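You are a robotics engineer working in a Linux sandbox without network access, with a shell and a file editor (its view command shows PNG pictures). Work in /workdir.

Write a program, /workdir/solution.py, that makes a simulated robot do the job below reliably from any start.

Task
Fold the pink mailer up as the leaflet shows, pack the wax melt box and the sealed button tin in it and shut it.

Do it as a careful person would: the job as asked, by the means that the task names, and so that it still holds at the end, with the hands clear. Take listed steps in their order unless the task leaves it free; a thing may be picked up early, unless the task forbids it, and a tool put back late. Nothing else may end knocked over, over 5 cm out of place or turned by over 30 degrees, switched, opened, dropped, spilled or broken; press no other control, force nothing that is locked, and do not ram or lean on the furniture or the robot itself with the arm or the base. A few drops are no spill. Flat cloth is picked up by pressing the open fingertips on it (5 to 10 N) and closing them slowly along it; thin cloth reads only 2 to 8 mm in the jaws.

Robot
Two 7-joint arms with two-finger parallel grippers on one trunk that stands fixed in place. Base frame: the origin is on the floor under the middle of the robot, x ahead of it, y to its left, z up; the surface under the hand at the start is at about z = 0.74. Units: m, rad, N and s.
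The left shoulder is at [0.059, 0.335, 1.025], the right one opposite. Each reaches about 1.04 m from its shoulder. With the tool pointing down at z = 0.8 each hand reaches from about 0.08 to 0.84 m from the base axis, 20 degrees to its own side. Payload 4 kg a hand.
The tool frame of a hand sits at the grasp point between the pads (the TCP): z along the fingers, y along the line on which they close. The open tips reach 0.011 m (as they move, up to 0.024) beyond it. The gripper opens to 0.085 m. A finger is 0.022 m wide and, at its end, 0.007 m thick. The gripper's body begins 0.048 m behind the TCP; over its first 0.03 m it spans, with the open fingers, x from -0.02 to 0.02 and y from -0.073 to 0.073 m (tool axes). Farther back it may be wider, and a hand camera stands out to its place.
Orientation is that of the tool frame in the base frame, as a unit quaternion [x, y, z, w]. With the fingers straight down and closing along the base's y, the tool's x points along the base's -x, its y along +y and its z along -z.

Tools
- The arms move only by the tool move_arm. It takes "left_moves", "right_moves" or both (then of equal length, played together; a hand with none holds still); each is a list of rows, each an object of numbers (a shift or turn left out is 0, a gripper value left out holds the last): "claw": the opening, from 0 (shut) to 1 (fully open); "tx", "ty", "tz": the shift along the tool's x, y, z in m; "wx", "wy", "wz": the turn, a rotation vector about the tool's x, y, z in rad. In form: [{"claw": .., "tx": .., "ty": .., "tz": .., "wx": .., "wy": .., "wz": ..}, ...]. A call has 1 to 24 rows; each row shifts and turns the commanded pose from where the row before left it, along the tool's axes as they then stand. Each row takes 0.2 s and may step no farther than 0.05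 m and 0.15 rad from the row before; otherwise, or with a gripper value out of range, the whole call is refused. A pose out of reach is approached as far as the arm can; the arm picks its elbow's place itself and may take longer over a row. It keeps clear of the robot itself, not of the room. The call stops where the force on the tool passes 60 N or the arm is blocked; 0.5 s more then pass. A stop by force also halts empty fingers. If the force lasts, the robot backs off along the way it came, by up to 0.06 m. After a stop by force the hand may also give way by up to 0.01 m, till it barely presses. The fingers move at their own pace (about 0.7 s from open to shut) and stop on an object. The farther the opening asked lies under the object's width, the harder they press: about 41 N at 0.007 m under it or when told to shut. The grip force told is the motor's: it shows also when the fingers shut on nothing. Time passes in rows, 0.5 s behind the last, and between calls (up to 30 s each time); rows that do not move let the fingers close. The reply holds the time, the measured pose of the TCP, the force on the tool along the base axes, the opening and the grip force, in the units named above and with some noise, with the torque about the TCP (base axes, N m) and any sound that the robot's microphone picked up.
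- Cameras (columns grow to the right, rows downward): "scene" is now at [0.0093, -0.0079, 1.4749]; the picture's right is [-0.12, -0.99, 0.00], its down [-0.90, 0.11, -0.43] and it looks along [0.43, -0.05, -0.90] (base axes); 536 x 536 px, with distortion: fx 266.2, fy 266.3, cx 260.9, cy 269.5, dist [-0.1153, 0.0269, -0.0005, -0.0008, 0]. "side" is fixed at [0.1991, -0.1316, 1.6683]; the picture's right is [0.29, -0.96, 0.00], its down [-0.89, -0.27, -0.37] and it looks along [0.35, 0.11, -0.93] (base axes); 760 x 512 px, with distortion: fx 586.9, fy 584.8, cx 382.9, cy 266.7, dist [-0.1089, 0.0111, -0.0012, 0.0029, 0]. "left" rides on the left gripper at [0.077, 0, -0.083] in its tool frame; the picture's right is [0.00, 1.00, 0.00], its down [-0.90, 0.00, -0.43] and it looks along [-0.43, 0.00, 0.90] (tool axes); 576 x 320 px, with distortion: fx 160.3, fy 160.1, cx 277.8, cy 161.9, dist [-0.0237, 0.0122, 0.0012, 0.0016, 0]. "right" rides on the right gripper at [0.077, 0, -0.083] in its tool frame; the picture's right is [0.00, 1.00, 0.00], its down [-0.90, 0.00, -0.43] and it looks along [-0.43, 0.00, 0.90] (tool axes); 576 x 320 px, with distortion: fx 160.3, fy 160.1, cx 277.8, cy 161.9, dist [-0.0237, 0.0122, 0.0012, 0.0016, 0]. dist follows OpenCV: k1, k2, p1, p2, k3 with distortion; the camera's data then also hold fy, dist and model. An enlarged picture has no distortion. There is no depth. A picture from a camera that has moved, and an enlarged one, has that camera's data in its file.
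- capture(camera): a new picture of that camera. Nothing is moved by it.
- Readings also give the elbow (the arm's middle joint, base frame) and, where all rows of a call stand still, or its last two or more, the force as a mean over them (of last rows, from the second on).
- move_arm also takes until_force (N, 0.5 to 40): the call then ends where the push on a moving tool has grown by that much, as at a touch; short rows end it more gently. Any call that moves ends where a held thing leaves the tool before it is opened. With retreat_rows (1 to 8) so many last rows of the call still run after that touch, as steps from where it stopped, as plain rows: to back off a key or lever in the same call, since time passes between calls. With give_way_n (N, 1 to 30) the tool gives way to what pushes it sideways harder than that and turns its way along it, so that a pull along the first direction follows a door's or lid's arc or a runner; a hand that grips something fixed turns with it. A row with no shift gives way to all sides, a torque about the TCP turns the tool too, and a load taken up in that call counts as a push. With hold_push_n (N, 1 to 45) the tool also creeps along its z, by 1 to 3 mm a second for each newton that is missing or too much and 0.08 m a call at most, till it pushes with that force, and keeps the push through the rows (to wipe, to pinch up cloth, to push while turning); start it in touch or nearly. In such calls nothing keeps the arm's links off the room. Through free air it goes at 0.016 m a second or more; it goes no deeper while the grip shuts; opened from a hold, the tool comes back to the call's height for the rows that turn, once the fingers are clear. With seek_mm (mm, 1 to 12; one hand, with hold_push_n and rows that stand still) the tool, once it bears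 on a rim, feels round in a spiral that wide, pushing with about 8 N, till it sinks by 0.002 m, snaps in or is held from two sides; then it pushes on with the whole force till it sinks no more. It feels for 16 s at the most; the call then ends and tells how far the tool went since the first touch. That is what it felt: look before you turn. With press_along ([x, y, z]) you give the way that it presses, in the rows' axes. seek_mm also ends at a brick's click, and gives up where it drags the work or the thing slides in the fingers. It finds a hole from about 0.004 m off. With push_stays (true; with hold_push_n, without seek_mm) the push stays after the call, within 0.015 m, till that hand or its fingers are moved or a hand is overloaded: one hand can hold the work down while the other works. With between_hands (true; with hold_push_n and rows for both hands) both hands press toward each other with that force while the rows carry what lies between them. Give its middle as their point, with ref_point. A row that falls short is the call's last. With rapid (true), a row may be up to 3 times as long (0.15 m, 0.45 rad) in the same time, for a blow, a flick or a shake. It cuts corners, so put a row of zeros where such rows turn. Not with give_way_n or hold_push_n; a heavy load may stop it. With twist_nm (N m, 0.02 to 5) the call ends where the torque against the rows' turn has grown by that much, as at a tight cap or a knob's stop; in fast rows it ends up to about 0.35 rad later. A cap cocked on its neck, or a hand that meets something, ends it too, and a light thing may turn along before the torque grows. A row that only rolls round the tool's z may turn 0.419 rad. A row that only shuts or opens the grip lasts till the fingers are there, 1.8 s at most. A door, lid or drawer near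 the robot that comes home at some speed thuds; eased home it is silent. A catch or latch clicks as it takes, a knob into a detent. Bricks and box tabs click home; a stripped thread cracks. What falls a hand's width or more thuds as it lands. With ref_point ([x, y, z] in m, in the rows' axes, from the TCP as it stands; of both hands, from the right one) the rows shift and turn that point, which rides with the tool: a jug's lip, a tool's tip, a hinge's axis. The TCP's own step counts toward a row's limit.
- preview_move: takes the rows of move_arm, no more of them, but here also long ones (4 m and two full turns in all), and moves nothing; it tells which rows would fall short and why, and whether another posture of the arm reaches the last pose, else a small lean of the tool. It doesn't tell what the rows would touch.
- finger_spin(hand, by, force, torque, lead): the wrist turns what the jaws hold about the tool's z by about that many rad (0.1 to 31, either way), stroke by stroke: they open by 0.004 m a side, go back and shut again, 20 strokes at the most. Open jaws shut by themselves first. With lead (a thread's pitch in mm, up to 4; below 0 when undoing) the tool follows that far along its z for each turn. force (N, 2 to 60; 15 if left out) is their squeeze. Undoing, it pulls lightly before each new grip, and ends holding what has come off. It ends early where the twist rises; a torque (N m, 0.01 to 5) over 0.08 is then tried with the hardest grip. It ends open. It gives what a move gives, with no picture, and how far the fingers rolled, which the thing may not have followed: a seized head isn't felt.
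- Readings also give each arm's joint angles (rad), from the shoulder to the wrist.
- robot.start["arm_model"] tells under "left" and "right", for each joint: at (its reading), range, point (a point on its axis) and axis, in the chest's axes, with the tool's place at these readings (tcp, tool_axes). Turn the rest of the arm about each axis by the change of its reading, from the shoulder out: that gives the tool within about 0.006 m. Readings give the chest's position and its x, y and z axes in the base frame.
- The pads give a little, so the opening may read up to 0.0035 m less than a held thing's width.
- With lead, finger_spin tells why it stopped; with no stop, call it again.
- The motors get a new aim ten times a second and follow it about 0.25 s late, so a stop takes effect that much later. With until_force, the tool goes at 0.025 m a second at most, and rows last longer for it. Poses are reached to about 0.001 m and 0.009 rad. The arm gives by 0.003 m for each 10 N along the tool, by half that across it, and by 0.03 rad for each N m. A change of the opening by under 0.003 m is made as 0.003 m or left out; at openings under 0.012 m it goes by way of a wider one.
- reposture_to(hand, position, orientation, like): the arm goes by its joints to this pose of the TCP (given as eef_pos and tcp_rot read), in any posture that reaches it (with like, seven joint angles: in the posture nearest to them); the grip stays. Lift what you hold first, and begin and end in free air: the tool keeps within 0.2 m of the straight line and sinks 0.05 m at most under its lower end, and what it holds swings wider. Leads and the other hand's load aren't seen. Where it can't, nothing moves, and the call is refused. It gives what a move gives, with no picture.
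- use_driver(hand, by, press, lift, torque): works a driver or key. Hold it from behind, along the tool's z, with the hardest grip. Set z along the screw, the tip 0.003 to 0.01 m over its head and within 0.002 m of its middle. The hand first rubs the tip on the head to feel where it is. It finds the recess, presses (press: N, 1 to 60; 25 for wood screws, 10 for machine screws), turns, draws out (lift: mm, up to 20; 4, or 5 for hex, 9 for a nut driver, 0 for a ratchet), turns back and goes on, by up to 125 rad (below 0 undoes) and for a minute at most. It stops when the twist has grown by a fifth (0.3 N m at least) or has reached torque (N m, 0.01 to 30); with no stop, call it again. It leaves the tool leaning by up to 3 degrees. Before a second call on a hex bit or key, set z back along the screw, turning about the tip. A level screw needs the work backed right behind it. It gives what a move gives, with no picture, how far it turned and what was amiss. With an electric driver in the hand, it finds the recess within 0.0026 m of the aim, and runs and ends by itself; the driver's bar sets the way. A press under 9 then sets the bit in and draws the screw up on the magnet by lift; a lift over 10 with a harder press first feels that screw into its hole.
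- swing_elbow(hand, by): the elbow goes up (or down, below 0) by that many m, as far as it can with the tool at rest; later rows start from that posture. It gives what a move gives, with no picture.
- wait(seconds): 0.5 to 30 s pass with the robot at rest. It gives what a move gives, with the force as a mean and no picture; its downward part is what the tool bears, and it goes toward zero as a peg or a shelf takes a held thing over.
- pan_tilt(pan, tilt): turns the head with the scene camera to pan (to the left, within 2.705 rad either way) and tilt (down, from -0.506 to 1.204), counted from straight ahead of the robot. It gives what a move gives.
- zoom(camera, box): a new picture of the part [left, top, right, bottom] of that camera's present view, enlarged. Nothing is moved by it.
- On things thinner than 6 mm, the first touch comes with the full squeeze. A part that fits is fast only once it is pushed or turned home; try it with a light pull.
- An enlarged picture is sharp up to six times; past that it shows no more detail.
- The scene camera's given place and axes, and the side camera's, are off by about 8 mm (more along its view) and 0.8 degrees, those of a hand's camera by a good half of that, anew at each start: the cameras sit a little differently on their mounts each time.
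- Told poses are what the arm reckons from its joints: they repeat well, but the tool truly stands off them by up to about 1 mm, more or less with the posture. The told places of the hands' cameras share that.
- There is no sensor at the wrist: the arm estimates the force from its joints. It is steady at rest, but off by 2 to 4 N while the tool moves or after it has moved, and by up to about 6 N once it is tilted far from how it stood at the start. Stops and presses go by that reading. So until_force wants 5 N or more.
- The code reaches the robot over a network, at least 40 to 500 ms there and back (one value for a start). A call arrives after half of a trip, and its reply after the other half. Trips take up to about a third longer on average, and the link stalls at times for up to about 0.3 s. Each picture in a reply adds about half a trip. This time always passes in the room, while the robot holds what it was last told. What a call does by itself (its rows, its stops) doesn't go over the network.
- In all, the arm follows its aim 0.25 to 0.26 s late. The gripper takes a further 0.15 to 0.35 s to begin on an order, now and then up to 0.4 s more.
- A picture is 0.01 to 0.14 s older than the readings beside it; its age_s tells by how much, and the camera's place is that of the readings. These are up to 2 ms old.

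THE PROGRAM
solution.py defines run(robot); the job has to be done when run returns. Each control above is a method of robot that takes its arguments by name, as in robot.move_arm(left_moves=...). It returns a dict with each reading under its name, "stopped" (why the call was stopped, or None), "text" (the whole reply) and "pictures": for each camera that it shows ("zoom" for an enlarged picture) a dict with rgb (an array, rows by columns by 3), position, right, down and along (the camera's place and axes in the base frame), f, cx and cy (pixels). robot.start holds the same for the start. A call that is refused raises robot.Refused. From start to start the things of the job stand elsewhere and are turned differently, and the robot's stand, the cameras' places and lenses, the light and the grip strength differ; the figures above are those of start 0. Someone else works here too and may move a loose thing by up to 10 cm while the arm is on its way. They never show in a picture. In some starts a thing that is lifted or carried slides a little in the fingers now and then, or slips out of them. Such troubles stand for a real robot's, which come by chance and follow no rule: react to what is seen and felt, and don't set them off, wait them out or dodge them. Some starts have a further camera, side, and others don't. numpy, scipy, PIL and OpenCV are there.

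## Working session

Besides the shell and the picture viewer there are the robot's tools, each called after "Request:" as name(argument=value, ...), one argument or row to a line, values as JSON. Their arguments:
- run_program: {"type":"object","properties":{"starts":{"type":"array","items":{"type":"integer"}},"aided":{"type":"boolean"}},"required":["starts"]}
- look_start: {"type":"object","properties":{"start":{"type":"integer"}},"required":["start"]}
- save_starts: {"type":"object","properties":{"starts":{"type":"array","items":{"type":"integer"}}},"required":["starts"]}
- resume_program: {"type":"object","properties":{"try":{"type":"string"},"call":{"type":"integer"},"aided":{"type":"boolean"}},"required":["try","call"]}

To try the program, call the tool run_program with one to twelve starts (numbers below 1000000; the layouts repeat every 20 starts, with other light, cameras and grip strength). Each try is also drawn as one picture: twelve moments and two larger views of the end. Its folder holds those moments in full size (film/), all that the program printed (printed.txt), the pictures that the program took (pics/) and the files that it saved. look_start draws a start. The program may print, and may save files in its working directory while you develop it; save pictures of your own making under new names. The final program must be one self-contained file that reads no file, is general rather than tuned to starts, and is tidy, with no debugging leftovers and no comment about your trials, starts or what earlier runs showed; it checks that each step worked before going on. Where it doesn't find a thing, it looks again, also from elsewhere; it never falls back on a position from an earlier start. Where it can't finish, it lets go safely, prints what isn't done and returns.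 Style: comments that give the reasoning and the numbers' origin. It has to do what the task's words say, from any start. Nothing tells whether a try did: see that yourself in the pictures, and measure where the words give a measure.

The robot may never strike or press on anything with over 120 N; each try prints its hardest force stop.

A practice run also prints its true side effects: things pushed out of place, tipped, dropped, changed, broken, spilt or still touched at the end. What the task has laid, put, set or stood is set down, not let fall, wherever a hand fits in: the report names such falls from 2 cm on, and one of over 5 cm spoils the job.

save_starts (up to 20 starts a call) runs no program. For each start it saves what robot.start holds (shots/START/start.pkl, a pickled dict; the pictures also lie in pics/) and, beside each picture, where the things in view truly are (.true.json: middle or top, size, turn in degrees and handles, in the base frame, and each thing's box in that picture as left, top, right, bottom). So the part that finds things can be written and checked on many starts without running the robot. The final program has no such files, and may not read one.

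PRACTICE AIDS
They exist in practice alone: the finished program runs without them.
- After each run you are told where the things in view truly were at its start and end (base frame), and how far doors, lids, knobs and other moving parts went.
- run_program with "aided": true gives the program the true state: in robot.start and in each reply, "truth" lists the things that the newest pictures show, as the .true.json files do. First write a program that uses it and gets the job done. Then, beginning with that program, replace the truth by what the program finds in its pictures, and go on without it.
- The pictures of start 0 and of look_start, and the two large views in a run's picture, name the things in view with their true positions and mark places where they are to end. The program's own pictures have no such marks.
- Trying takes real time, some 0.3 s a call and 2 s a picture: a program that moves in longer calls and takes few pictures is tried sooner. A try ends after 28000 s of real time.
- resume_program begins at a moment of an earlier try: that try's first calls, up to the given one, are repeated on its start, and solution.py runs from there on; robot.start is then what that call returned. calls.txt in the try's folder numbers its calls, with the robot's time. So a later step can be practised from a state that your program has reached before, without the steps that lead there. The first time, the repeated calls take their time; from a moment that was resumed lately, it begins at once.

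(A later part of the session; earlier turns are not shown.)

```bash
cd /workdir && sed -n 1,370p src/d_job.py
```

```text
# ---------------------------------------------------------------- the job

BENCH = np.array([455., 0, -90])  # where both arms keep clear of their joints' ends at every fold
CENTROID = np.array([0, 60., 0])  # of the flat blank
READY = tips([250, -40, 150], down(-90))  # beside the mailer, clear of its raised lid and wings
AWAY = tips([380, -70, 270], down(-90))  # from BENCH: out of the scene camera's way
# The holding hand pinches the front wall beside its thumb notch and leans out of the other's way.
HOLD = pose([30, FRONT, 52], down(0, 25))
GRASP_HEIGHT = 4.5  # of the tips, when they take an item
CARRY_HEIGHT = 36  # of the tips: the item just clears the other item and the rack
EDGEWISE = down(90, 90)  # fingers level, from the right, to pinch a panel of the flat blank by its faces


def lid_frame(lid, flap=0):
    """Carries a point of the flat lid, or flap, to where it stands with the back wall upright."""
    return panel_frames({'back': 90, 'lid': lid, 'flap': flap})['flap']


def between(start, end, share):
    """The frame part way between two places, turning about the blank's centroid."""
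    first, last = (np.r_[apply(frame(place), CENTROID)[:2], place[2]] for place in (start, end))
    return frame(first + share * (last - first)) @ shift(*-CENTROID)


def place_of(matrix):
    return np.array([*matrix[:2, 3], wrap(np.degrees(np.arctan2(matrix[1, 0], matrix[0, 0])), -270)])


def gap(points, others):
    return np.linalg.norm(points[:, None, :2] - others[None, :, :2], axis=2).min()


class Job:
    def __init__(self, robot):
        self.robot, self.arms = robot, Arms(robot)
        self.errors = {camera: np.zeros(6) for camera in ('scene', 'left', 'right')}
        self.wax, self.tin = Item('wax melt box', 'purple', 36, 78), Item('button tin', 'teal', 48, 48)
        self.folds, self.room, self.bench = {}, None, BENCH
        self.holder = None  # the hand that pinches the front wall
        self.carried = None  # the hand that carries an item, and the height of its tips when it took it
        self.set_place(BENCH)

    def set_place(self, place):
        self.place = np.array(place, float)
        self.arms.frame = frame(place)

    def local(self, points):
        """Points on the table, from the base frame into the mailer's."""
        return apply(inv(self.arms.frame), at_height(np.atleast_2d(points)[:, :2], TABLE))

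    def in_room(self, matrix, place=BENCH):
        """A pose laid out for a mailer at that place, wherever the mailer is now."""
        return inv(self.arms.frame) @ frame(place) @ matrix

    def move(self, side, path, grip=None, **options):
        """Move one hand along a path written for the right hand."""
        path = [mirror(matrix, side) for matrix in (path if isinstance(path, list) else [path])]
        return self.arms.go({side: path}, grip=None if grip is None else {side: grip}, **options)

    def hands_away(self):
        self.arms.go({side: self.in_room(mirror(AWAY, side)) for side in HAND})

    # ---- looking

    def scene_view(self, box=None):
        """An enlarged part of the head camera's picture; by default the part round the mailer."""
        if box is None:
            corners = apply(self.arms.frame, [(x, y, 0) for x in (-280, 280) for y in (-160, 330)])
            pixels = self.whole_scene.project(corners)
            box = np.clip([*pixels.min(0), *pixels.max(0)], 0, self.whole_scene.red.shape[0])
        reading = self.robot.zoom(camera='scene', box=[int(value) for value in box])
        return View(reading['pictures']['zoom'], self.errors['scene'], self.arms.limbs())

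    def hand_view(self, side):
        picture = self.robot.capture(camera=HAND[side])['pictures'][HAND[side]]
        return View(picture, self.errors[HAND[side]], self.arms.limbs())

    def measure(self, hands=(), **ranges):
        """Measure the mailer's place and the creases named, each within its range. True if it has been moved."""
        views = [self.scene_view()] + [self.hand_view(side) for side in hands]
        start = self.place
        if not self.holder:
            # Anyone may have pushed it since the last look.
            moved, _ = search_mailer(views[0], start, self.folds, 120, 32)
            if views[0].agreement(moved, self.folds) > views[0].agreement(start, self.folds) + 1500:
                start = moved
        for name, (low, high) in ranges.items():
            self.folds[name] = scan_fold(views, start, self.folds, name, np.arange(low, high + 1, 4.))
        place, self.folds, support = fit_mailer(views, start, self.folds, list(ranges))
        if support < 40:
            raise Failed('the mailer is not to be seen where it was')
        distance = gap(place[None], self.place[None]) + 3 * abs(wrap(place[2] - self.place[2]))
        self.set_place(place)
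        return distance > 15

    def survey(self):
        """Find the blank, calibrate the cameras on it, find the items and map the table."""
        for side in HAND:
            self.arms.reposture(side)
        self.robot.pan_tilt(pan=0, tilt=1.1)
        self.arms.go({side: self.in_room(mirror(AWAY, side)) for side in HAND}, grip={side: 0 for side in HAND})
        self.whole_scene = View(self.robot.capture(camera='scene')['pictures']['scene'], self.errors['scene'])
        place, score = search_mailer(self.whole_scene, BENCH, {}, 260, 180)
        if score < .6:
            raise Failed('no flat pink blank is to be seen')
        self.set_place(place_of(frame(place)))
        # The cameras sit a few mm off their given places. One blank seen from five places tells how far.
        views = [self.scene_view()]
        over_blank = (*apply(self.arms.frame, CENTROID)[:2] - (60, 0), -90)
        for side in HAND:
            for view_pose in (tips([170, 20, 170], down(-90)), tips([-60, 20, 200], down(180))):
                self.arms.go({side: self.in_room(mirror(view_pose, side), over_blank)})
                views.append(self.hand_view(side))
            self.hands_away()
        views.append(self.scene_view())
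        for error in self.errors.values():
            error[:] = 0
        places = [fit_mailer([view], self.place, {})[0] for view in (views[0], views[-1])]
        if np.abs(places[0] - places[1]).max() > 3:
            raise Failed('the blank was moved while it was being looked at')
        place = places[0]
        for _ in range(2):
            place, _, support = fit_mailer(views[:-1], place, {}, errors=list(self.errors.values()))
        if support < 500:
            raise Failed('the pictures of the blank do not agree')
        self.set_place(place)
        view = self.find_items(self.wax, self.tin)
        self.room = Room(view, np.vstack([apply(self.arms.frame, panel_points({}))[:, :2],
                                          *(item.footprint(item.place) for item in (self.wax, self.tin))]))
        # Folded, the mailer and the hands behind it take the room of this strip.
        self.bench = self.room.nearest_free(BENCH, at_height([(x, 205) for x in range(-120, 121, 20)]
                                                             + [(x, 0) for x in (-235, 235)], 0))

    def find_items(self, *items):
        """Look over the whole table for the items; returns the head camera's view of it."""
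        self.hands_away()
        view = self.scene_view([95, 105, 435, 385])
        for item in items:
            place = item.find(view, (560, 0), 540)
            # Failing that, the hands' cameras look: first where it last was, then all round and into the box.
            spots = [(LEFT, 260, 100), (RIGHT, 260, 100), (RIGHT, 0, 0), (LEFT, 280, -70), (RIGHT, 280, -70)]
            if item.place is not None:
                spots.sort(key=lambda spot: gap(apply(frame(BENCH), [(spot[0] * spot[1], spot[2], 0)]), item.place[None]))
            while place is None and spots:
                place = self.look_closer(item, *spots.pop(0))
            if place is None:
                raise Failed(f'the {item.name} is nowhere to be seen')
            item.place = place
        return view

    def look_closer(self, item, side, x, y):
        anchor = self.place if 'back' in self.folds else BENCH
        self.arms.go({side: [self.in_room(mirror(tips(point, down(-110)), side), anchor)
                             for point in ([260, -30, 200], [x, y, 150])]}, grip={side: 70})
        place = item.find(self.hand_view(side), apply(frame(anchor), (side * x, y + 30, 0)), 260)
        self.arms.go({side: self.in_room(mirror(tips([260, -30, 200], down(-110)), side), anchor)})
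        self.hands_away()
        return place

    # ---- carrying the items

    def grasps(self, item, side, place):
        """The azimuths, in the mailer's frame, with which that hand can take the item at that place, best first."""
        # The wrist's range, for the right hand in the base frame, turns with the arm about its shoulder.
        bearing = np.degrees(np.arctan2(side * place[1] + 335, place[0] - 59))
        last = 162 + bearing
        if item.is_round:
            azimuths = np.arange(last - 12, last - 200, -30)
        else:
            azimuths = wrap(side * place[2], last - 180, 180) - np.array([0, 180])
        return list(side * azimuths[azimuths > last - 250] - self.place[2])

    def free_grasp(self, item, side, box_place=None):
        """An azimuth with which the hand comes down on the item clear of the raised mailer; None if there is none."""
        raised = panel_points(self.folds)
        raised = apply(frame(self.place if box_place is None else box_place), raised[raised[:, 2] > 20])
        for azimuth in self.grasps(item, side, item.place):
            x, y, _ = apply(inv(frame((*item.place[:2], azimuth + self.place[2]))), raised).T
            # The hand seen from above, with 10 mm to spare: body and open jaws, and its camera.
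            if not np.any((np.abs(x) < 55) & (np.abs(y) < 85) | (x > 0) & (x < 108) & (np.abs(y) < 58)):
                return azimuth
        return None

    def round_the_lid(self, side, point, azimuth, z, opening):
        """Poses that lead from beside the mailer to a point near it, round its lid and wings."""
        if 'back' not in self.folds:
            return [tips([*point[:2], z], down(azimuth), opening)]
        wide = side * max(side * point[0], 255)
        return [tips([side * 255, -10, z], down(-90), opening), tips([wide, point[1], z], down(azimuth), opening),
                tips([*point[:2], z], down(azimuth), opening)]

    def pick(self, item, side):
        """Take an item off the table; returns the azimuth of the grasp."""
        def over(z):
            return tips([*self.local(item.place)[0, :2], z], down(azimuth), item.width)

        def still_there():
            seen = item.find(self.hand_view(side), item.place, 170)
            if seen is None:
                raise Failed(f'the {item.name} is not where it was')
            moved, item.place = gap(seen[None], item.place[None]), seen
            return moved < 12

        azimuth = self.free_grasp(item, side)
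        if azimuth is None:
            raise Failed(f'the {item.name} lies too near the mailer')
        self.arms.go({side: self.round_the_lid(side, self.local(item.place)[0], azimuth, 130, item.width)},
                     grip={side: item.width + 30})
        for z in (45, None):
            if not still_there():
                raise Failed(f'the {item.name} has been moved')
            if not item.is_round:
                azimuth += wrap(item.place[2] - self.place[2] - azimuth, -90, 180)
            self.arms.go({side: over(z or 28)})
        # Deep, for a sure hold, yet above the card, should the item lie beside the blank.
        if self.arms.go({side: over(GRASP_HEIGHT)}, touch=12):
            raise Failed(f'the fingers came down on something at the {item.name}')
        self.arms.grip(side, item.width - 5)  # about 15 N: firm, and no harm to a carton
        if abs(self.arms.opening(side) - item.width + .5) > 2.5:
            raise Failed(f'the fingers did not close on the {item.name}')
        self.carried = side
        return azimuth

    def set_down(self, side, item, point, azimuth, floor=0):
        def over(z):
            return tips([*point[:2], floor + GRASP_HEIGHT + z], down(azimuth), item.width)

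        self.arms.go({side: over(18)}, carrying=True)
        self.arms.go({side: over(.3)}, touch=8, carrying=True)  # it may have slid down in the fingers
        self.arms.grip(side, item.width + 7)
        self.carried = None

    def park(self, item, swept):
        """Set an item aside, clear of the points that the work will sweep over."""
        other = self.tin if item is self.wax else self.wax
        side = RIGHT if item.place[1] < 0 else LEFT
        azimuth = self.pick(item, side)
        x, y = (grid.ravel() for grid in np.meshgrid(np.arange(300, 700, 10), -side * np.arange(100, 400, 10)))
        spots = np.c_[x, y]
        room = np.min([np.linalg.norm(spots[:, None] - swept[:, :2], axis=2).min(1) - item.length / 2 - 30,
                       np.linalg.norm(spots - other.place[:2], axis=1) - 130, self.room.clearance(spots) - 75,
                       x - self.room.front - 60, y - self.room.right - 40], axis=0)
        # Best beside the lid, where a hand can later fetch it past the raised box.
        spot = spots[(20 * np.maximum(0, -room) + np.linalg.norm(spots - (600, -side * 260), axis=1)).argmin()]
        start, goal = self.local([item.place[:2], spot])
        turned = 150 * side - self.place[2]
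        self.arms.go({side: [tips([*start[:2], CARRY_HEIGHT], down(azimuth), item.width),
                             tips([*goal[:2], CARRY_HEIGHT], down(turned), item.width)]}, carrying=True)
        self.set_down(side, item, goal, turned)
        self.arms.back_out(side, 130)
        item.place = np.r_[spot, 0]

    # ---- laying the blank out

    def route(self):
        """Places along which the flat blank can slide to where it is folded: lid away, as near the bench as may be."""
        points = panel_points({}, 25)
        goal = self.room.nearest_free(BENCH - (15, 0, 0), points)
        # Nearer to the robot, the left arm needs the blank a little to the right to bend its elbow enough.
        goal = self.room.nearest_free(goal - (0, .3 * (BENCH[0] - 15 - goal[0]), 0), points)
        shares = span(0, 1, 1 / max(1, abs(goal[2] - self.place[2]) / 8, gap(goal[None], self.place[None]) / 25))
        return [self.room.nearest_free(place_of(between(self.place, goal, share)), points) for share in shares[:-1]] + [goal]

    def lay_out(self):
        """Clear the items out of the way and slide the blank square in front of the robot."""
        self.find_items(self.wax, self.tin)
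        self.measure()
        for _ in range(12):
            route = self.route()
            side_lanes = [(x, y, 0) for x in range(-280, 281, 20) for y in (-45, 0, 45)]
            swept = np.vstack([apply(frame(place), panel_points({}, 20)) for place in route]
                              + [apply(between(route[-1], self.bench, share), side_lanes) for share in (0, .5, 1)])
            in_the_way = [item for item in (self.wax, self.tin) if gap(item.footprint(item.place), swept) < 16]
            if in_the_way:
                self.hands_away()
                self.park(in_the_way[0], swept)
                self.find_items(self.wax, self.tin)
            elif np.all(np.abs(route[-1] - self.place) < (9, 12, 3)):
                return
            else:
                self.drag([place for place in route if abs(place[2] - self.place[2]) <= 48])
        raise Failed('the blank does not follow the fingers')

    def drag(self, route):
        """Slide the blank along the places with a fingertip of each hand pressed on it."""
        start, half_way = self.place, place_of(between(self.place, route[-1], .5))
        spots = panel_points({}, 12, .55)
        on_table = np.minimum(*(apply(frame(place), spots)[:, 0] for place in (start, route[-1]))) > self.room.front + 30
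        x, y, _ = apply(frame(half_way), spots).T
        # Far apart and on a line through the centroid, the two fingers steer it best.
        away = np.abs(x - apply(frame(half_way), CENTROID)[0])
        spot = {side: spots[(-side * y - .4 * away + 1000 * on_table).argmax()] for side in HAND}

        def finger(side, z):
            return tips([*spot[side][:2], z], down(180 - 45 * side - half_way[2]))

        self.arms.go({side: [finger(side, 150), finger(side, 60)] for side in HAND}, grip={side: 0 for side in HAND})
        if not self.measure():
            self.arms.go({side: finger(side, 9) for side in HAND})
            self.arms.go({side: finger(side, -1) for side in HAND}, step=5)  # the arms give: about 7 N each
            motions = [self.in_room(np.eye(4), place) for place in route]
            self.arms.go({side: [motion @ finger(side, -1) for motion in motions] for side in HAND}, step=12, turn=5)
            self.set_place(route[-1])
        self.arms.go({side: shift(z=140) @ self.arms.aim(side) for side in HAND})
        self.measure()

    # ---- holding the mailer by its front wall

    def check_pinch(self, side, what):
        if not 1.5 < self.arms.opening(side) < 4.5:
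            raise Failed(f'the {HAND[side]} hand does not hold the {what}')

    def hold(self, side):
        """Have that hand pinch the front wall and keep it upright."""
        if self.holder == side:
            return self.check_pinch(side, 'front wall')
        if self.holder:
            self.move(side, [pose([150, FRONT, 170], down(0, 40)), HOLD @ shift(z=-60), HOLD], 50)
            self.arms.grip(side, 0)
            self.check_pinch(side, 'front wall')
            self.let_go()
            self.holder = side
            return None
        for _ in range(3):
            # A wall that has sprung back is taken as it leans, then set upright.
            leaning = about(rot(x=.7 * (90 - self.folds['front'])), [0, FRONT, MID]) @ HOLD
            self.move(side, leaning @ shift(z=-90), 50)
            if not self.measure([side]):
                break
        self.move(side, [leaning @ shift(z=-45), leaning])
        self.arms.grip(side, 0)
        self.holder = side
        self.check_pinch(side, 'front wall')
        self.move(side, HOLD)
        self.folds['front'] = 90
        return None

    def let_go(self):
        if self.holder:
            side, self.holder = self.holder, None
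            self.arms.grip(side, 50)
            self.arms.back_out(side, 60)
            self.move(side, pose([170, FRONT, 180], down(0, 30)))

    def slide(self, goal):
        """Slide the held mailer over the table."""
        self.arms.go({self.holder: self.in_room(mirror(HOLD, self.holder), goal)}, step=20, turn=4)
        self.set_place(goal)

    # ---- folding
    # Creases spring back by almost half of the angle that they were bent to, so each is bent well beyond its place.

    def front_wall(self):
        """The left hand holds the floor down; a right fingertip lifts the wall's edge and bends it over."""
        x, spread = 30, rot(x=-20) @ down(90)

        def rim(angle, inward=0):
            return np.array([x, FRONT - (WALL - inward) * cos(angle), MID + (WALL - inward) * sin(angle)])

        def on_edge(angle, inward, dz=0):
            return tips(rim(angle, inward) + (0, -6.5, dz - 2.2), down(180))

        def under_rim(angle):
            return tips(rim(angle), down(-90), offset=(-11, 0, -14))

        def on_face(angle, radius=53):
            point = [x, FRONT - radius * cos(angle) - MID * sin(angle), MID + radius * sin(angle) - MID * cos(angle)]
            return tips(point, rot(x=np.interp(angle, [90, 140], [0, 15])) @ down(-90), offset=(-11, 0, 0))
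```

```bash
cd /workdir && sed -n 371,740p src/d_job.py
```

```text
        def on_floor(z, y=12):
            return tips([-10, y, z], spread, 85)

        self.arms.go({LEFT: [tips([-10, 12, 200], down(0), 85), on_floor(100)], RIGHT: shift(100, -30) @ on_edge(0, -6, 200)},
                     grip={LEFT: 85, RIGHT: 0})
        if self.measure([LEFT, RIGHT], front=(0, 88)):
            raise Failed('the blank has been moved')
        flat = self.folds['front'] < 25
        self.move(RIGHT, on_edge(0, -6, 50))
        self.arms.go({LEFT: on_floor(9), RIGHT: on_edge(0, -6, 10 if flat else 50)})
        # The arms give by 1 mm for 1.9 N: this presses with some 35 N, and the second move trims it to that.
        self.arms.go({LEFT: shift(-2) @ on_floor(-16, 5), RIGHT: on_edge(0, -6, -1.5 if flat else 50)}, step=6)
        self.arms.go({LEFT: shift(*.55 * (self.arms.force(LEFT) - (0, 4, 35))) @ self.arms.aim(LEFT)}, step=8)
        if flat:
            # Pushed end on, the card's edge sticks to the finger and rides up with it.
            self.move(RIGHT, on_edge(0, 7, -.7), step=4)
            self.move(RIGHT, [on_edge(angle, 7) for angle in span(0, 60, 3)])
        self.move(RIGHT, [tips([x, -128, 52], down(180)), tips([x, -128, 52], down(-90)), tips([x, -128, 22], down(-90))]
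                  + [under_rim(35)])
        self.move(RIGHT, [under_rim(angle) for angle in span(35, 80, 15)])
        self.move(RIGHT, [on_face(angle) for angle in (90, *span(90, 140, 8))], step=10, dwell=8)
        self.move(RIGHT, [on_face(100), shift(0, -50, 20) @ on_face(90), shift(100, -50, 150) @ on_face(90)], step=25)
        self.arms.go({LEFT: [on_floor(9), on_floor(120)]}, step=20)
        self.folds['front'] = 76
        self.move(RIGHT, READY)
        self.measure([LEFT], front=(0, 100))
        if self.folds['front'] < 50:
            raise Failed('the front wall has not stayed up')

    def back_wall(self):
        """Tip the blank by its front wall until the right hand can pinch the lid, and swing the lid over."""
        self.hold(LEFT)
        begin = max(0, self.folds.get('back', 0))
        self.folds.setdefault('lid', 0)

        def carried(angle):
            # Once the lid has risen clear of the leaflet, the hands take the mailer on to the bench.
            tip = about(rot(y=-np.interp(angle, [0, 48], [18, 0])), [-110, 0, 0])
            share = np.interp(angle, [max(48, begin), max(96, begin + 30)], [0, 1])
            return inv(self.arms.frame) @ between(self.place, self.bench, share) @ tip

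        def holder(angle):
            # The front wall is rolled out of the lid's way toward the end.
            return about(rot(x=np.interp(angle, [0, 48, 90, 150], [8, 0, 0, 25])), [0, FRONT, MID]) @ mirror(HOLD, LEFT)

        def on_lid(angle, lid):
            return panel_frames({'back': angle, 'lid': lid})['lid'] @ pose([104, 172, MID], EDGEWISE)

        grasp = carried(begin) @ on_lid(begin, self.folds['lid'])
        self.move(RIGHT, [tips([250, 50, 220], down(180)), tips([250, 130, 200], down(90, 30)), grasp @ shift(z=-75)], 50)
        self.arms.go({LEFT: carried(begin) @ holder(begin)}, turn=4)
        self.move(RIGHT, grasp, step=20)
        self.arms.grip(RIGHT, 0)
        self.check_pinch(RIGHT, 'lid')
        # The lid is bent back on the way, so that it passes over the front wall and later stays open.
        angles = span(begin, 150, 8)
        lids = np.interp(angles, [max(56, begin), 150], [self.folds['lid'], -50])
        self.arms.go({LEFT: [carried(angle) @ holder(angle) for angle in angles],
                      RIGHT: [carried(angle) @ on_lid(angle, lid) for angle, lid in zip(angles, lids)]}, step=20)
        self.set_place(self.bench)
        self.folds.update({'back': 86, 'lid': -27, 'left back ear': -31, 'right back ear': -31})
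        self.check_pinch(RIGHT, 'lid')
        for depth in (8, 14, 20):
            self.move(RIGHT, shift(0, -.3 * depth, -.95 * depth) @ on_lid(150, -50), step=4)
            if self.arms.force(RIGHT)[2] > 27:
                break
        self.arms.wait(10)  # a crease that is held takes a little more set
        self.move(RIGHT, on_lid(150, -50))
        self.arms.grip(RIGHT, 25)
        shares = span(0, 1, 1 / 6)
        self.arms.go({LEFT: [holder(150 - 60 * share) for share in shares],
                      RIGHT: [on_lid(150 - 56 * share, -50 + 25 * share) for share in shares]})
        self.arms.grip(RIGHT, 55)
        self.arms.back_out(RIGHT, 80)
        self.inspect_side(RIGHT, back=(0, 110), lid=(-50, 10))
        if self.folds['back'] < 72:
            raise Failed('the back wall has not stayed up')

    def inspect_side(self, side, **ranges):
        """Measure from above that side of the box, where its walls and ears show against the table."""
        self.check_pinch(-side, 'front wall')
        self.move(side, [tips([230, 20, 120], down(180, 40)), tips([160, 0, 75], down(180, 40))], 0)
        self.measure([side], **ranges)

    def ears(self, side):
        """Sweep both ears of one side in with the closed fingertips."""
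        self.hold(-side)
        names = [f'{HAND[side]} {end} ear' for end in ('back', 'front')]

        def at(x, y, z=15, yaw=0):
            return tips([x + 4, y, z], rot(z=yaw) @ down(-90, 50))

        self.move(side, [at(200, 97, 90), at(170, 97, 25), at(118, 97)], 0)
        self.move(side, [at(122, 72), at(122, 52), at(112, 36), at(100, 24), at(88, 21, yaw=-10), at(70, 24, yaw=-20),
                         at(53, 34, yaw=-25)], step=12, dwell=2)
        self.move(side, [at(75, 15, yaw=-10), at(120, 10, 20), at(170, 0, 30), at(170, -76, 25), at(122, -76)])
        self.move(side, [at(122, -52), at(112, -36), at(100, -24), at(91, -21.6), at(58, -22.5)], step=12, dwell=2)
        self.move(side, [at(120, -15, 20), at(190, 0, 60)])
        self.folds.update({name: 85 for name in names})
        self.inspect_side(side, back=(60, 110), **{name: (-40, 120) for name in names})
        if min(self.folds[name] for name in names) < 55:
            raise Failed('an ear has not stayed in')

    def nudge(self, side):
        """Push the back wall upright: the side walls only lock between walls that stand within 5 degrees."""
        def at(x, y, z=36):
            return tips([x, y, z], down(180, 75))

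        self.move(side, [at(190, 95, 50), at(70, 95)], 0)
        self.move(side, at(70, 61), step=10, dwell=3)
        self.move(side, [at(70, 85), at(190, 85, 50)])

    def side_wall(self, side):
        """Lift a side strip, roll it over the ears between the jaws and press its tabs into the floor."""
        self.hold(-side)
        if side == LEFT:
            self.nudge(side)
        outer, top, inner = (f'{HAND[side]} {part}' for part in ('outer', 'top', 'inner'))

        def tipped(angle):
            return mirror(about(rot(y=-angle), [-100, 0, 0]) @ mirror(HOLD, LEFT), side)

        def finger(point, opening=0, edge=0):  # the upper finger's pad, or its outer edge, at a point
            return mirror(tips(point, down(-90, 55), opening, (0, opening / 2 + edge, 0)), side)

        def under_strip(angle, radius):
            # Lifted near its end, the strip bends at all three creases in these proportions.
            frames = panel_frames({'right outer': angle, 'right top': .34 * angle, 'right inner': .26 * angle})
            return apply(frames['right inner'], (165 + radius, 0, 0))

        def jaws(lean, z, opening=44, x=95.5):  # the outer finger's pad at x
            return tips([x, 0, z], down(-90, lean), opening, (0, -opening / 2, 0))

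        self.arms.go({side: finger([280, 0, 60])}, grip={side: 0})
        self.arms.go({side: finger([260, 0, 28]), -side: tipped(14)})
        self.arms.go({side: finger([198, 0, 24])})
        self.arms.go({side: [finger([200, 0, 38])] + [finger(under_strip(angle, 42), edge=6.2) for angle in range(24, 65, 8)],
                      -side: [tipped(7), tipped(0)]}, step=20)
        self.arms.go({side: finger(under_strip(64, 36), 44, 6.2)}, grip={side: 44}, dwell=3)
        self.move(side, [jaws(55, 54, x=108), jaws(50, 54)], step=10)
        self.move(side, [jaws(35, 52), jaws(20, 48)], step=10, turn=5)
        self.move(side, [jaws(5, 40), jaws(0, 31)], step=10, turn=5)
        self.arms.clicks = 0
        for opening in (36, 28, 20, 13):
            self.move(side, jaws(0, 30, opening), opening, dwell=2)
        for _ in range(3):
            # Three layers of card are 9.4 mm thick.
            self.move(side, jaws(0, 30, 9.4, 94.7), 7, dwell=3)
            self.arms.wait(1)
            self.move(side, jaws(0, 14, 9.4, 94.7), step=3)
            self.move(side, jaws(0, 21, 9.4, 94.7), step=6)
            if self.arms.clicks:
                break
            self.arms.grip(side, 16)
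        self.arms.grip(side, 30)
        self.arms.back_out(side, 90)
        self.folds.update({outer: 90, top: 82, inner: 98, f'{HAND[side]} front ear': 90, f'{HAND[side]} back ear': 90})
        self.inspect_side(side, back=(70, 110), **{outer: (30, 94)})
        if self.folds[outer] < 78:
            raise Failed(f'the {HAND[side]} wall has not locked')

    # ---- packing

    def in_box(self, place):
        return np.all(np.abs(self.local(place)[0, :2]) < (76, 42))

    def pack(self, item, x):
        """Put an item on the box's floor at x."""
        self.let_go()
        self.find_items(item)
        self.measure()
        side = RIGHT if self.local(item.place)[0, 0] > 0 else LEFT
        if not self.in_box(item.place):
            self.make_way(item, side)
            self.bring(item, side, x)
        self.look_in(item, side)
        if item is self.wax and self.local(item.footprint(item.place))[:, 0].max() > -19:
            self.push_aside(item, side)
            self.look_in(item, side)
        self.move(side, READY)

    def make_way(self, item, side):
        """If the raised lid is in the way of the hand, slide the box off over the table where it lay flat."""
        if self.free_grasp(item, side) is not None:
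            return
        goals = [self.bench + (dx, side * dy, 0) for dy in range(0, 131, 10) for dx in (0, -20, -40)]
        clear = (goal for goal in goals if self.free_grasp(item, side, goal + (6, -6 * side, 0)) is not None)
        self.hold(side)
        self.slide(next(clear, goals[-1]))
        self.let_go()
        self.hands_away()
        self.measure()

    def bring(self, item, side, x):
        def over(x, y, z):
            return tips([x, y, z], down(-90), item.width)

        azimuth = self.pick(item, side)
        way = self.round_the_lid(side, self.local(item.place)[0], azimuth, CARRY_HEIGHT, item.width)[::-1]
        # Low all the way, and over the wall with only 10 mm to spare, so that a slip is no long fall.
        way += [over(side * 180, -10, CARRY_HEIGHT), over(side * 150, -10, WALL + 18), over(x, -6, WALL + 18), over(x, 0, 55)]
        self.arms.go({side: way}, carrying=True)
        self.set_down(side, item, (x, 0), -90, CARD)
        self.arms.go({side: over(x, 0, 60)})

    def look_in(self, item, side):
        self.move(side, tips([0, 5, 115], down(-90)), 70)
        self.measure([side])
        place = item.find(self.hand_view(side), self.place, 130, CARD)
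        if place is None or not self.in_box(place):
            raise Failed(f'the {item.name} is not to be seen in the box')
        item.place = place

    def push_aside(self, item, side):
        """The open hand is too wide to set an item by a wall; closed fingers push it over to make room for the next."""
        x, y, _ = self.local(item.place)[0]

        def finger(x, z):
            return tips([x, np.clip(y, -15, 15), z], down(-90))

        behind = min(50, self.local(item.footprint(item.place))[:, 0].max() + 14)
        self.arms.go({side: finger(behind, 100)}, grip={side: 0}, dwell=4)
        self.arms.go({side: finger(behind, 30)})
        if not self.arms.go({side: finger(behind, 12)}, touch=8):
            self.arms.go({side: [finger(-18, 12), finger(-8, 12)]}, step=10)
        self.arms.back_out(side, 70)

    # ---- shutting

    def flap(self):
        """Pinch the tuck flap from the side and crease it."""
        self.hold(LEFT)
        self.slide(self.bench)
        self.inspect_side(RIGHT, lid=(-50, 10), flap=(0, 80))
        lid, begin = self.folds['lid'], self.folds['flap']

        def pinch(angle):
            return lid_frame(lid, angle) @ pose([74, 246, MID], EDGEWISE)

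        self.move(RIGHT, [tips([230, 20, 120], down(180, 40)), shift(130) @ pinch(begin), shift(70) @ pinch(begin), pinch(begin)], 70)
        self.arms.grip(RIGHT, 0)
        self.check_pinch(RIGHT, 'flap')
        self.move(RIGHT, [pinch(angle) for angle in span(begin, 110, 8)], dwell=2)
        self.check_pinch(RIGHT, 'flap')
        self.move(RIGHT, [pinch(angle) for angle in span(110, 62, 8)])
        self.arms.grip(RIGHT, 30)
        self.arms.back_out(RIGHT, 110)
        self.folds['flap'] = 58

    def wing(self, side):
        """Fold a wing onto the lid between the jaws; it springs back to about a right angle."""
        self.hold(-side)
        name, lid = f'{HAND[side]} wing', lid_frame(self.folds['lid'])

        def jaws(x, before, opening=42):  # the front pad that far before the lid
            return lid @ tips([x, 177, MID + before], EDGEWISE, opening, (0, -opening / 2, 0))

        self.move(side, [jaws(190, -30), jaws(120, -30)], 42)
        self.move(side, [jaws(120, 5), jaws(114, 22), jaws(102, 37), jaws(85, 39), jaws(50, 37)], step=12)
        self.move(side, jaws(48, 5.5, 7), 7, dwell=4)
        self.move(side, jaws(48, 40, 55), 55, dwell=2)
        self.move(side, jaws(190, 40, 55))
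        self.folds[name] = 94
        self.inspect_side(side, lid=(-50, 10), flap=(30, 90), **{name: (0, 120)})
        if self.folds[name] < 65:
            raise Failed(f'the {name} has not stayed folded')

    def shut(self):
        """The left hand holds the box down by a wall; the right curls the flap in behind the front wall and presses."""
        self.hold(RIGHT)

        def on_wall(z, x=89.5):
            return tips([x, 0, z], down(180, 84), 70, (-11, 0, 0))

        def on_card(lid, flap, radius):
            return apply(lid_frame(lid, flap), [15, FLAP + radius, 0])

        def on_flap(lid, flap, radius, tilt=0):  # the finger nearer the robot on the flap's outer face
            return tips(on_card(lid, flap, radius), rot(x=tilt) @ down(180, 20), 48, (-11, -24, 0))

        def astride(lid, flap, radius):  # and the other finger, 48 mm away, on the lid
            corner = MID * np.tan(np.radians(flap / 2))
            arm = radius + corner
            behind = np.sqrt(48 ** 2 - (arm * sin(flap)) ** 2) - arm * cos(flap) - corner
            _, y, z = on_card(lid, 0, -behind) - on_card(lid, flap, radius)
            return on_flap(lid, flap, radius, np.degrees(np.arctan2(z, y)))

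        def on_lid(lid, behind, tilt=0, dz=0):  # the far finger on the lid, the near one clear of the box
            return tips(on_card(lid, 0, -behind) + (0, 0, dz), rot(x=tilt) @ down(180, 20), 72, (-11, 36, 0))

        self.move(LEFT, [on_wall(130, 190), on_wall(90), on_wall(74)], 70)
        self.move(LEFT, on_wall(52), step=5)  # 15 mm under the wall's top: about 27 N
        self.let_go()
        start = (self.folds['lid'], self.folds['flap'], 30)
        behind = shift(y=12) @ on_flap(*start)
        self.move(RIGHT, [shift(160, -100, 50) @ behind, shift(160, 0, 40) @ behind, shift(0, 10, 30) @ behind, behind], 48)
        self.move(RIGHT, [on_flap(*values) for values in np.linspace(start, (34, 72, 33), 12)])
        self.move(RIGHT, [astride(*values) for values in np.linspace((38, 74, 34), (47, 122, 37), 10)])
        self.move(RIGHT, [astride(lid, 122, 37) for lid in span(47, 66, 3)])
        self.move(RIGHT, on_lid(66, 50, 12), 72, dwell=3)
        self.move(RIGHT, [on_lid(*values) for values in np.linspace((68, 50, 12), (90, 44, 0), 8)])
        self.move(RIGHT, on_lid(90, 44, dz=-7), step=4)  # about 9 N
        self.move(RIGHT, [on_lid(90, 44, dz=10), on_lid(90, 44, dz=100)], step=15)
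        self.move(LEFT, [on_wall(92), on_wall(172, 190)])
        self.folds.update(lid=90, flap=89)
        self.arms.wait(3)
        self.arms.go({side: mirror(tips([190, 0, 75], down(180, 40)), side) for side in HAND}, grip={side: 0 for side in HAND})
        self.measure(list(HAND), lid=(-30, 94), flap=(30, 94))
        if self.folds['lid'] < 84 or self.folds['flap'] < 78:
            raise Failed('the lid has not stayed shut')
        self.hands_away()

    # ---- the order of things, and what happens when a step fails

    def steps(self):
        """In the leaflet's order."""
        return [('find the mailer and the items', self.survey),
                ('lay the blank out', self.lay_out),
                ('fold the front wall', self.front_wall),
                ('fold the back wall', self.back_wall),
                ('fold the right ears', lambda: self.ears(RIGHT)),
                ('fold the left ears', lambda: self.ears(LEFT)),
                ('lock the left wall', lambda: self.side_wall(LEFT)),
                ('lock the right wall', lambda: self.side_wall(RIGHT)),
                ('pack the wax melt box', lambda: self.pack(self.wax, -20)),
                ('pack the button tin', lambda: self.pack(self.tin, 19)),
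                ('crease the flap', self.flap),
                ('fold the right wing', lambda: self.wing(RIGHT)),
                ('fold the left wing', lambda: self.wing(LEFT)),
                ('shut the lid', self.shut)]

    def withdraw(self):
        """Set down what is carried, open the jaws, and back both hands out the way their fingers point."""
        arms = self.arms
        for side in HAND:
            arms.command[side] = arms.measured(side)
        if self.carried:
            arms.go({self.carried: shift(z=-arms.aim(self.carried)[2, 3]) @ arms.aim(self.carried)}, touch=8)
        for side in sorted(HAND, key=lambda side: side == self.holder):
            arms.grip(side, min(85, arms.opening(side) + 20))
            if arms.aim(side)[2, 3] < 240:
                arms.back_out(side, 70)
                arms.go({side: shift(z=max(0, 240 - arms.aim(side)[2, 3])) @ arms.aim(side)})
        self.holder = self.carried = None
        self.hands_away()

    def attempt(self, title, step):
        for _ in range(4):
            try:
                step()
                return True
            except (Failed, self.robot.Refused) as trouble:
                print(f'{title}: {trouble}')
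                if isinstance(trouble, Slipped):
                    self.carried = None
            try:
                self.withdraw()
            except (Failed, self.robot.Refused) as trouble:
                print(f'backing off: {trouble}')
        return False


def run(robot):
    job = Job(robot)
    steps = job.steps()
    for index, (title, step) in enumerate(steps):
        if not job.attempt(title, step):
            print('Not done:', ', '.join(title for title, _ in steps[index:]))
            return
    print('The mailer is folded, packed and shut.')
```

```bash
cd /workdir && cat dev/mk.py dev/dbg.py dev/data.py dev/ed.py dev/ti.py dev/v5.py; nproc; free -g; ls runs | tail -20
```

```text
"""mk.py final | [trust=1] [last=N] [state=RUN:STEP]"""
import sys,glob
o=dict(a.split('=') if '=' in a else (a,1) for a in sys.argv[1:])
s=''.join(open(f).read() for f in sorted(glob.glob('/workdir/src/*.py')))
if 'final' not in o:
    st=None
    if 'state' in o:
        run,i=o['state'].split(':'); d=sorted(glob.glob(f'/workdir/runs/{run}*'))[0]; st=open(f'{d}/state_{i}.txt').read()
        print(d,[l for l in open(d+'/log.txt') if l.startswith(i+' ') or l.startswith('end')][0])
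    s+=open('/workdir/dev/dbg.py').read().replace('__TRUST__',o.get('trust','0')).replace('__STATE__',repr(st)).replace('__LAST__',o.get('last','None'))
open('/workdir/solution.py','w').write(s); compile(s,'s','exec')


# ======== development wrapper
import pickle, zlib, base64, traceback
TRUST = __TRUST__
STATE = __STATE__
LAST = __LAST__
def ns(v): return '('+','.join('%.1f'%x if abs(x)<9.95 else '%.0f'%x for x in v)+')'
def log(*a): open('log.txt','a').write(' '.join(map(str,a))+'\n')
def key(n): return n.replace('pink mailer ','').replace('wall top','top').replace(' wall','').replace('lid wing','wing').replace('tuck ','').replace('sealed ','')
def short(k): return k.replace('right ','R').replace('left ','L').replace('front ear','fe').replace('back ear','be')
class Proxy:
    def __init__(s,r): s.r=r; s.start=r.start; s.Refused=r.Refused; s.n=0; s.truth={}; s.fresh={}; s.t=0
    def __getattr__(s,name):
        f=getattr(s.r,name)
        def call(**k):
            r=f(**k); s.n+=1; s.t=r.get('time_s',s.t)
            if name in('capture','zoom'):
                T={key(t['name']):t for t in r.get('truth') or []}; s.truth.update(T); s.fresh.update(T)
            elif name=='move_arm':
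                x=[l for l in r['text'].split('\n') if 'out of reach' in l or l.startswith('heard')]
                if r['stopped']: x.append(r['stopped'][:90])
                x+=[f"{h[0]}F{ns(r[h+'_ft_force'])}" for h in('left','right') if np.linalg.norm(r[h+'_ft_force'])>42]
                if x: log(f'   {s.n}>',' | '.join(x).replace('hand out of reach, approached as far as the arm can','SHORT').replace(' at its end (1 is at the shoulder)','')[:200])
            return r
        return call
_vi=View.__init__
def vinit(s,picture,error,limbs=()): _vi(s,picture,error,limbs); s.args=(picture,error.copy(),limbs); VIEWS.append(s)
VIEWS=[]; View.__init__=vinit
def tplace(t): return np.array([t['centre'][0]*1000,t['centre'][1]*1000,t['yaw']])
def dump(kind,**k):
    pickle.dump(dict(kind=kind,call=P.n,truth=dict(P.truth),fresh=list(P.fresh),**k),open('data.pkl','ab'))
_measure=Job.measure
def measure(s,hands=(),**ranges):
    P.fresh={}; VIEWS.clear(); before=(s.place.copy(),dict(s.folds)); err=None; out=False
    try: out=_measure(s,hands,**ranges)
    except Failed as e: err=e
    if P.truth:
        if ranges and TRUST:
            try: P.capture(camera='side')
            except P.Refused: pass
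        dump('measure',views=[v.args for v in VIEWS],before=before,ranges=ranges,holder=s.holder,step=STEP[0])
        t=tplace(P.truth['pink mailer']); d=s.place-t; d[2]=wrap(d[2]); bad=('pink mailer' in P.fresh) and (np.abs(d)>(4,4,2.5)).any()
        o=[f"{short(k)}={s.folds[k]:.0f}/{P.truth[k]['now']:.0f}"+'?'*(k not in P.fresh) for k in ranges if k in P.truth]
        o+=[f"[{short(k)} {v['now']:.0f}]" for k,v in sorted(P.fresh.items()) if 'now' in v and k not in ranges and abs(v['now']-s.folds.get(k,0))>9]
        log(f'  {P.n} M{ns(s.place)} err{ns(d)}'+'!'*int(bad),*o,'MOVED'*int(out),err or '')
        if TRUST:
            if bad or err: s.set_place(s.place-d); err=None
            for k in ranges:
                if k in P.fresh and abs(s.folds[k]-P.truth[k]['now'])>5: s.folds[k]=P.truth[k]['now']
    else: log(f'  {P.n} M{ns(s.place)}',*[f"{short(k)}={s.folds[k]:.0f}" for k in ranges],'MOVED'*int(out),err or '')
    if err: raise err
    return out
Job.measure=measure
_find=Item.find
def find(s,view,centre,reach,floor=0):
    f=_find(s,view,centre,reach,floor)
    if s.name in P.truth:
        t=tplace(P.truth[s.name]); dump('item',view=view.args,name=s.name,args=(centre,reach,floor))
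        log(f'  {P.n} {s.name[:3]} true{ns(t)} z{P.truth[s.name]["centre"][2]*1000-TABLE:.0f}',None if f is None else 'err'+ns([*(f-t)[:2],wrap((f-t)[2],-90,180)*(not s.is_round)]))
    else: log(f'  {P.n} {s.name[:3]}',None if f is None else ns(f))
    return f
Item.find=find
for _n in('park','drag','slide','withdraw','push_aside','look_closer','nudge'):
    def _w(s,*a,_f=getattr(Job,_n),_n=_n):
        log(f'  {P.n} {_n}',ns(a[0][-1]) if _n=='drag' else ns(a[0]) if _n=='slide' else ''); return _f(s,*a)
    setattr(Job,_n,_w)
STEP=['']
def pack_state(j,i):
    d={k:v for k,v in j.__dict__.items() if k not in('robot','arms','wax','tin','room','whole_scene')}
    w={k:v for k,v in j.whole_scene.__dict__.items() if k in('origin','axes','focal','centre','lens')}
    return base64.b64encode(zlib.compress(pickle.dumps((i,P.n,d,{k:v for k,v in j.arms.__dict__.items() if k in('frame','command','claw')},j.wax.__dict__,j.tin.__dict__,{**j.room.__dict__,'distance':j.room.distance.round().astype('i2')},w)))).decode()
_print=print
def print(*a): _print(*a); log('PRINT',*a)
def run(robot):
    global P
    P=Proxy(robot); j=Job(P); first=0
    if STATE:
        first,P.n,d,a,w,t,room,v=pickle.loads(zlib.decompress(base64.b64decode(STATE))); j.__dict__.update(d); j.arms.__dict__.update(a); j.wax.place=w['place']; j.tin.place=t['place']
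        j.room=Room.__new__(Room); j.room.__dict__.update(room); j.whole_scene=View.__new__(View); j.whole_scene.__dict__.update(v,error=j.errors['scene'],red=np.zeros((536,536)))
    for i,(title,step) in list(enumerate(j.steps()))[first:LAST]:
        STEP[0]=title; log(f'{i} {title} @{P.n} {P.t:.0f}s')
        if i: open(f'state_{i}.txt','w').write(pack_state(j,i))
        try:
            if not j.attempt(title,step): print('Not done:',title); return
        except Exception: log(traceback.format_exc()); raise
        if i==0: log('  bench',ns(j.bench),'front',j.room.front,'right',j.room.right,*[ns(e) for e in j.errors.values()]); P.truth and log('  err',ns(j.place-tplace(P.truth['pink mailer'])))
    open(f'state_{i+1}.txt','w').write(pack_state(j,i+1)); log(f'end @{P.n} {P.t:.0f}s'); print('done')
import pickle,glob,sys,time
for f in('a_geo','b_arms','c_vis'): exec(open(f'/workdir/src/{f}.py').read())
np.set_printoptions(precision=1,suppress=True,linewidth=200)
def ns(v): return '('+','.join('%.1f'%x if abs(x)<9.95 else '%.0f'%x for x in v)+')'
def tplace(t): return np.array([t['centre'][0]*1000,t['centre'][1]*1000,t['yaw']])
def records(pat,kind):
    for d in sorted(glob.glob(f'/workdir/runs/{pat}/data.pkl')):
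        f=open(d,'rb')
        while True:
            try: r=pickle.load(f)
            except EOFError: break
            if r.get('kind')==kind: r['run']=d.split('/')[-2].replace('_start',':'); yield r
ITEMS={'wax melt box':Item('wax melt box','purple',36,78),'button tin':Item('button tin','teal',48,48)}
def edit(f,*pairs):
    f='/workdir/'+f; s=open(f).read()
    for p in pairs:
        if len(p)==2:
            assert p[0] in s,p[0]
            s=s.replace(*p)
        else:
            a=s.index(p[0]); b=s.index(p[1],a); s=s[:a]+p[2]+s[b:]
    open(f,'w').write(s)
exec(open('dev/data.py').read()); last=None; n=0
for r in records(sys.argv[1],'item'):
    it=ITEMS[r['name']]; f=it.find(View(*r['view']),*r['args']); t=tplace(r['truth'][it.name])
    if r['run']!=last: last=r['run']; n=0; print('\n'+last,end=' ')
    n+=1
    if n<int(sys.argv[2]): print(r['call'],it.name[0],'None' if f is None else ns([*(f-t)[:2],wrap((f-t)[2],-90,180)*(not it.is_round)]),end='; ')
exec(open('dev/data.py').read()); ims=[]
for r in records(sys.argv[1],'item'):
    if (r['run'],r['call']) not in eval(sys.argv[2]) or r['name'][0]!=sys.argv[3]: continue
    v=View(*r['view']); c=np.array(r['truth'][r['name']]['centre'])*1000; uv=v.project(c); k=int(max(12,70*v.focal[0]/np.linalg.norm(c-v.origin)))
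    ims.append(np.vstack([cv2.resize(cv2.getRectSubPix(im,(2*k,2*k),tuple(map(float,uv))),(180,180),interpolation=cv2.INTER_NEAREST) for im in(r['view'][0]['rgb'],(np.dstack([v.colours['purple'],v.card,v.table])*255+v.colours['pale'][...,None]*100).clip(0,255).astype(np.uint8))]))
cv2.imwrite('dev/v.png',np.hstack(ims)[:,:,::-1])
2
               total        used        free      shared  buff/cache   available
Mem:               3           0           3           0           0           3
Swap:              0           0           0
026_start3
026_start6
027_start14
027_start3
027_start6
028_start0
029_start0
030_start0
031_start0
032_start0
033_start12
033_start16
033_start18
033_start3
033_start4
033_start9
035_start1
035_start16
035_start5
035_start9
```

```bash
cd /workdir && python3 dev/mk.py trust=1 && tail -c 300 solution.py
```

```text
aise
        if i==0: log('  bench',ns(j.bench),'front',j.room.front,'right',j.room.right,*[ns(e) for e in j.errors.values()]); P.truth and log('  err',ns(j.place-tplace(P.truth['pink mailer'])))
    open(f'state_{i+1}.txt','w').write(pack_state(j,i+1)); log(f'end @{P.n} {P.t:.0f}s'); print('done')
```

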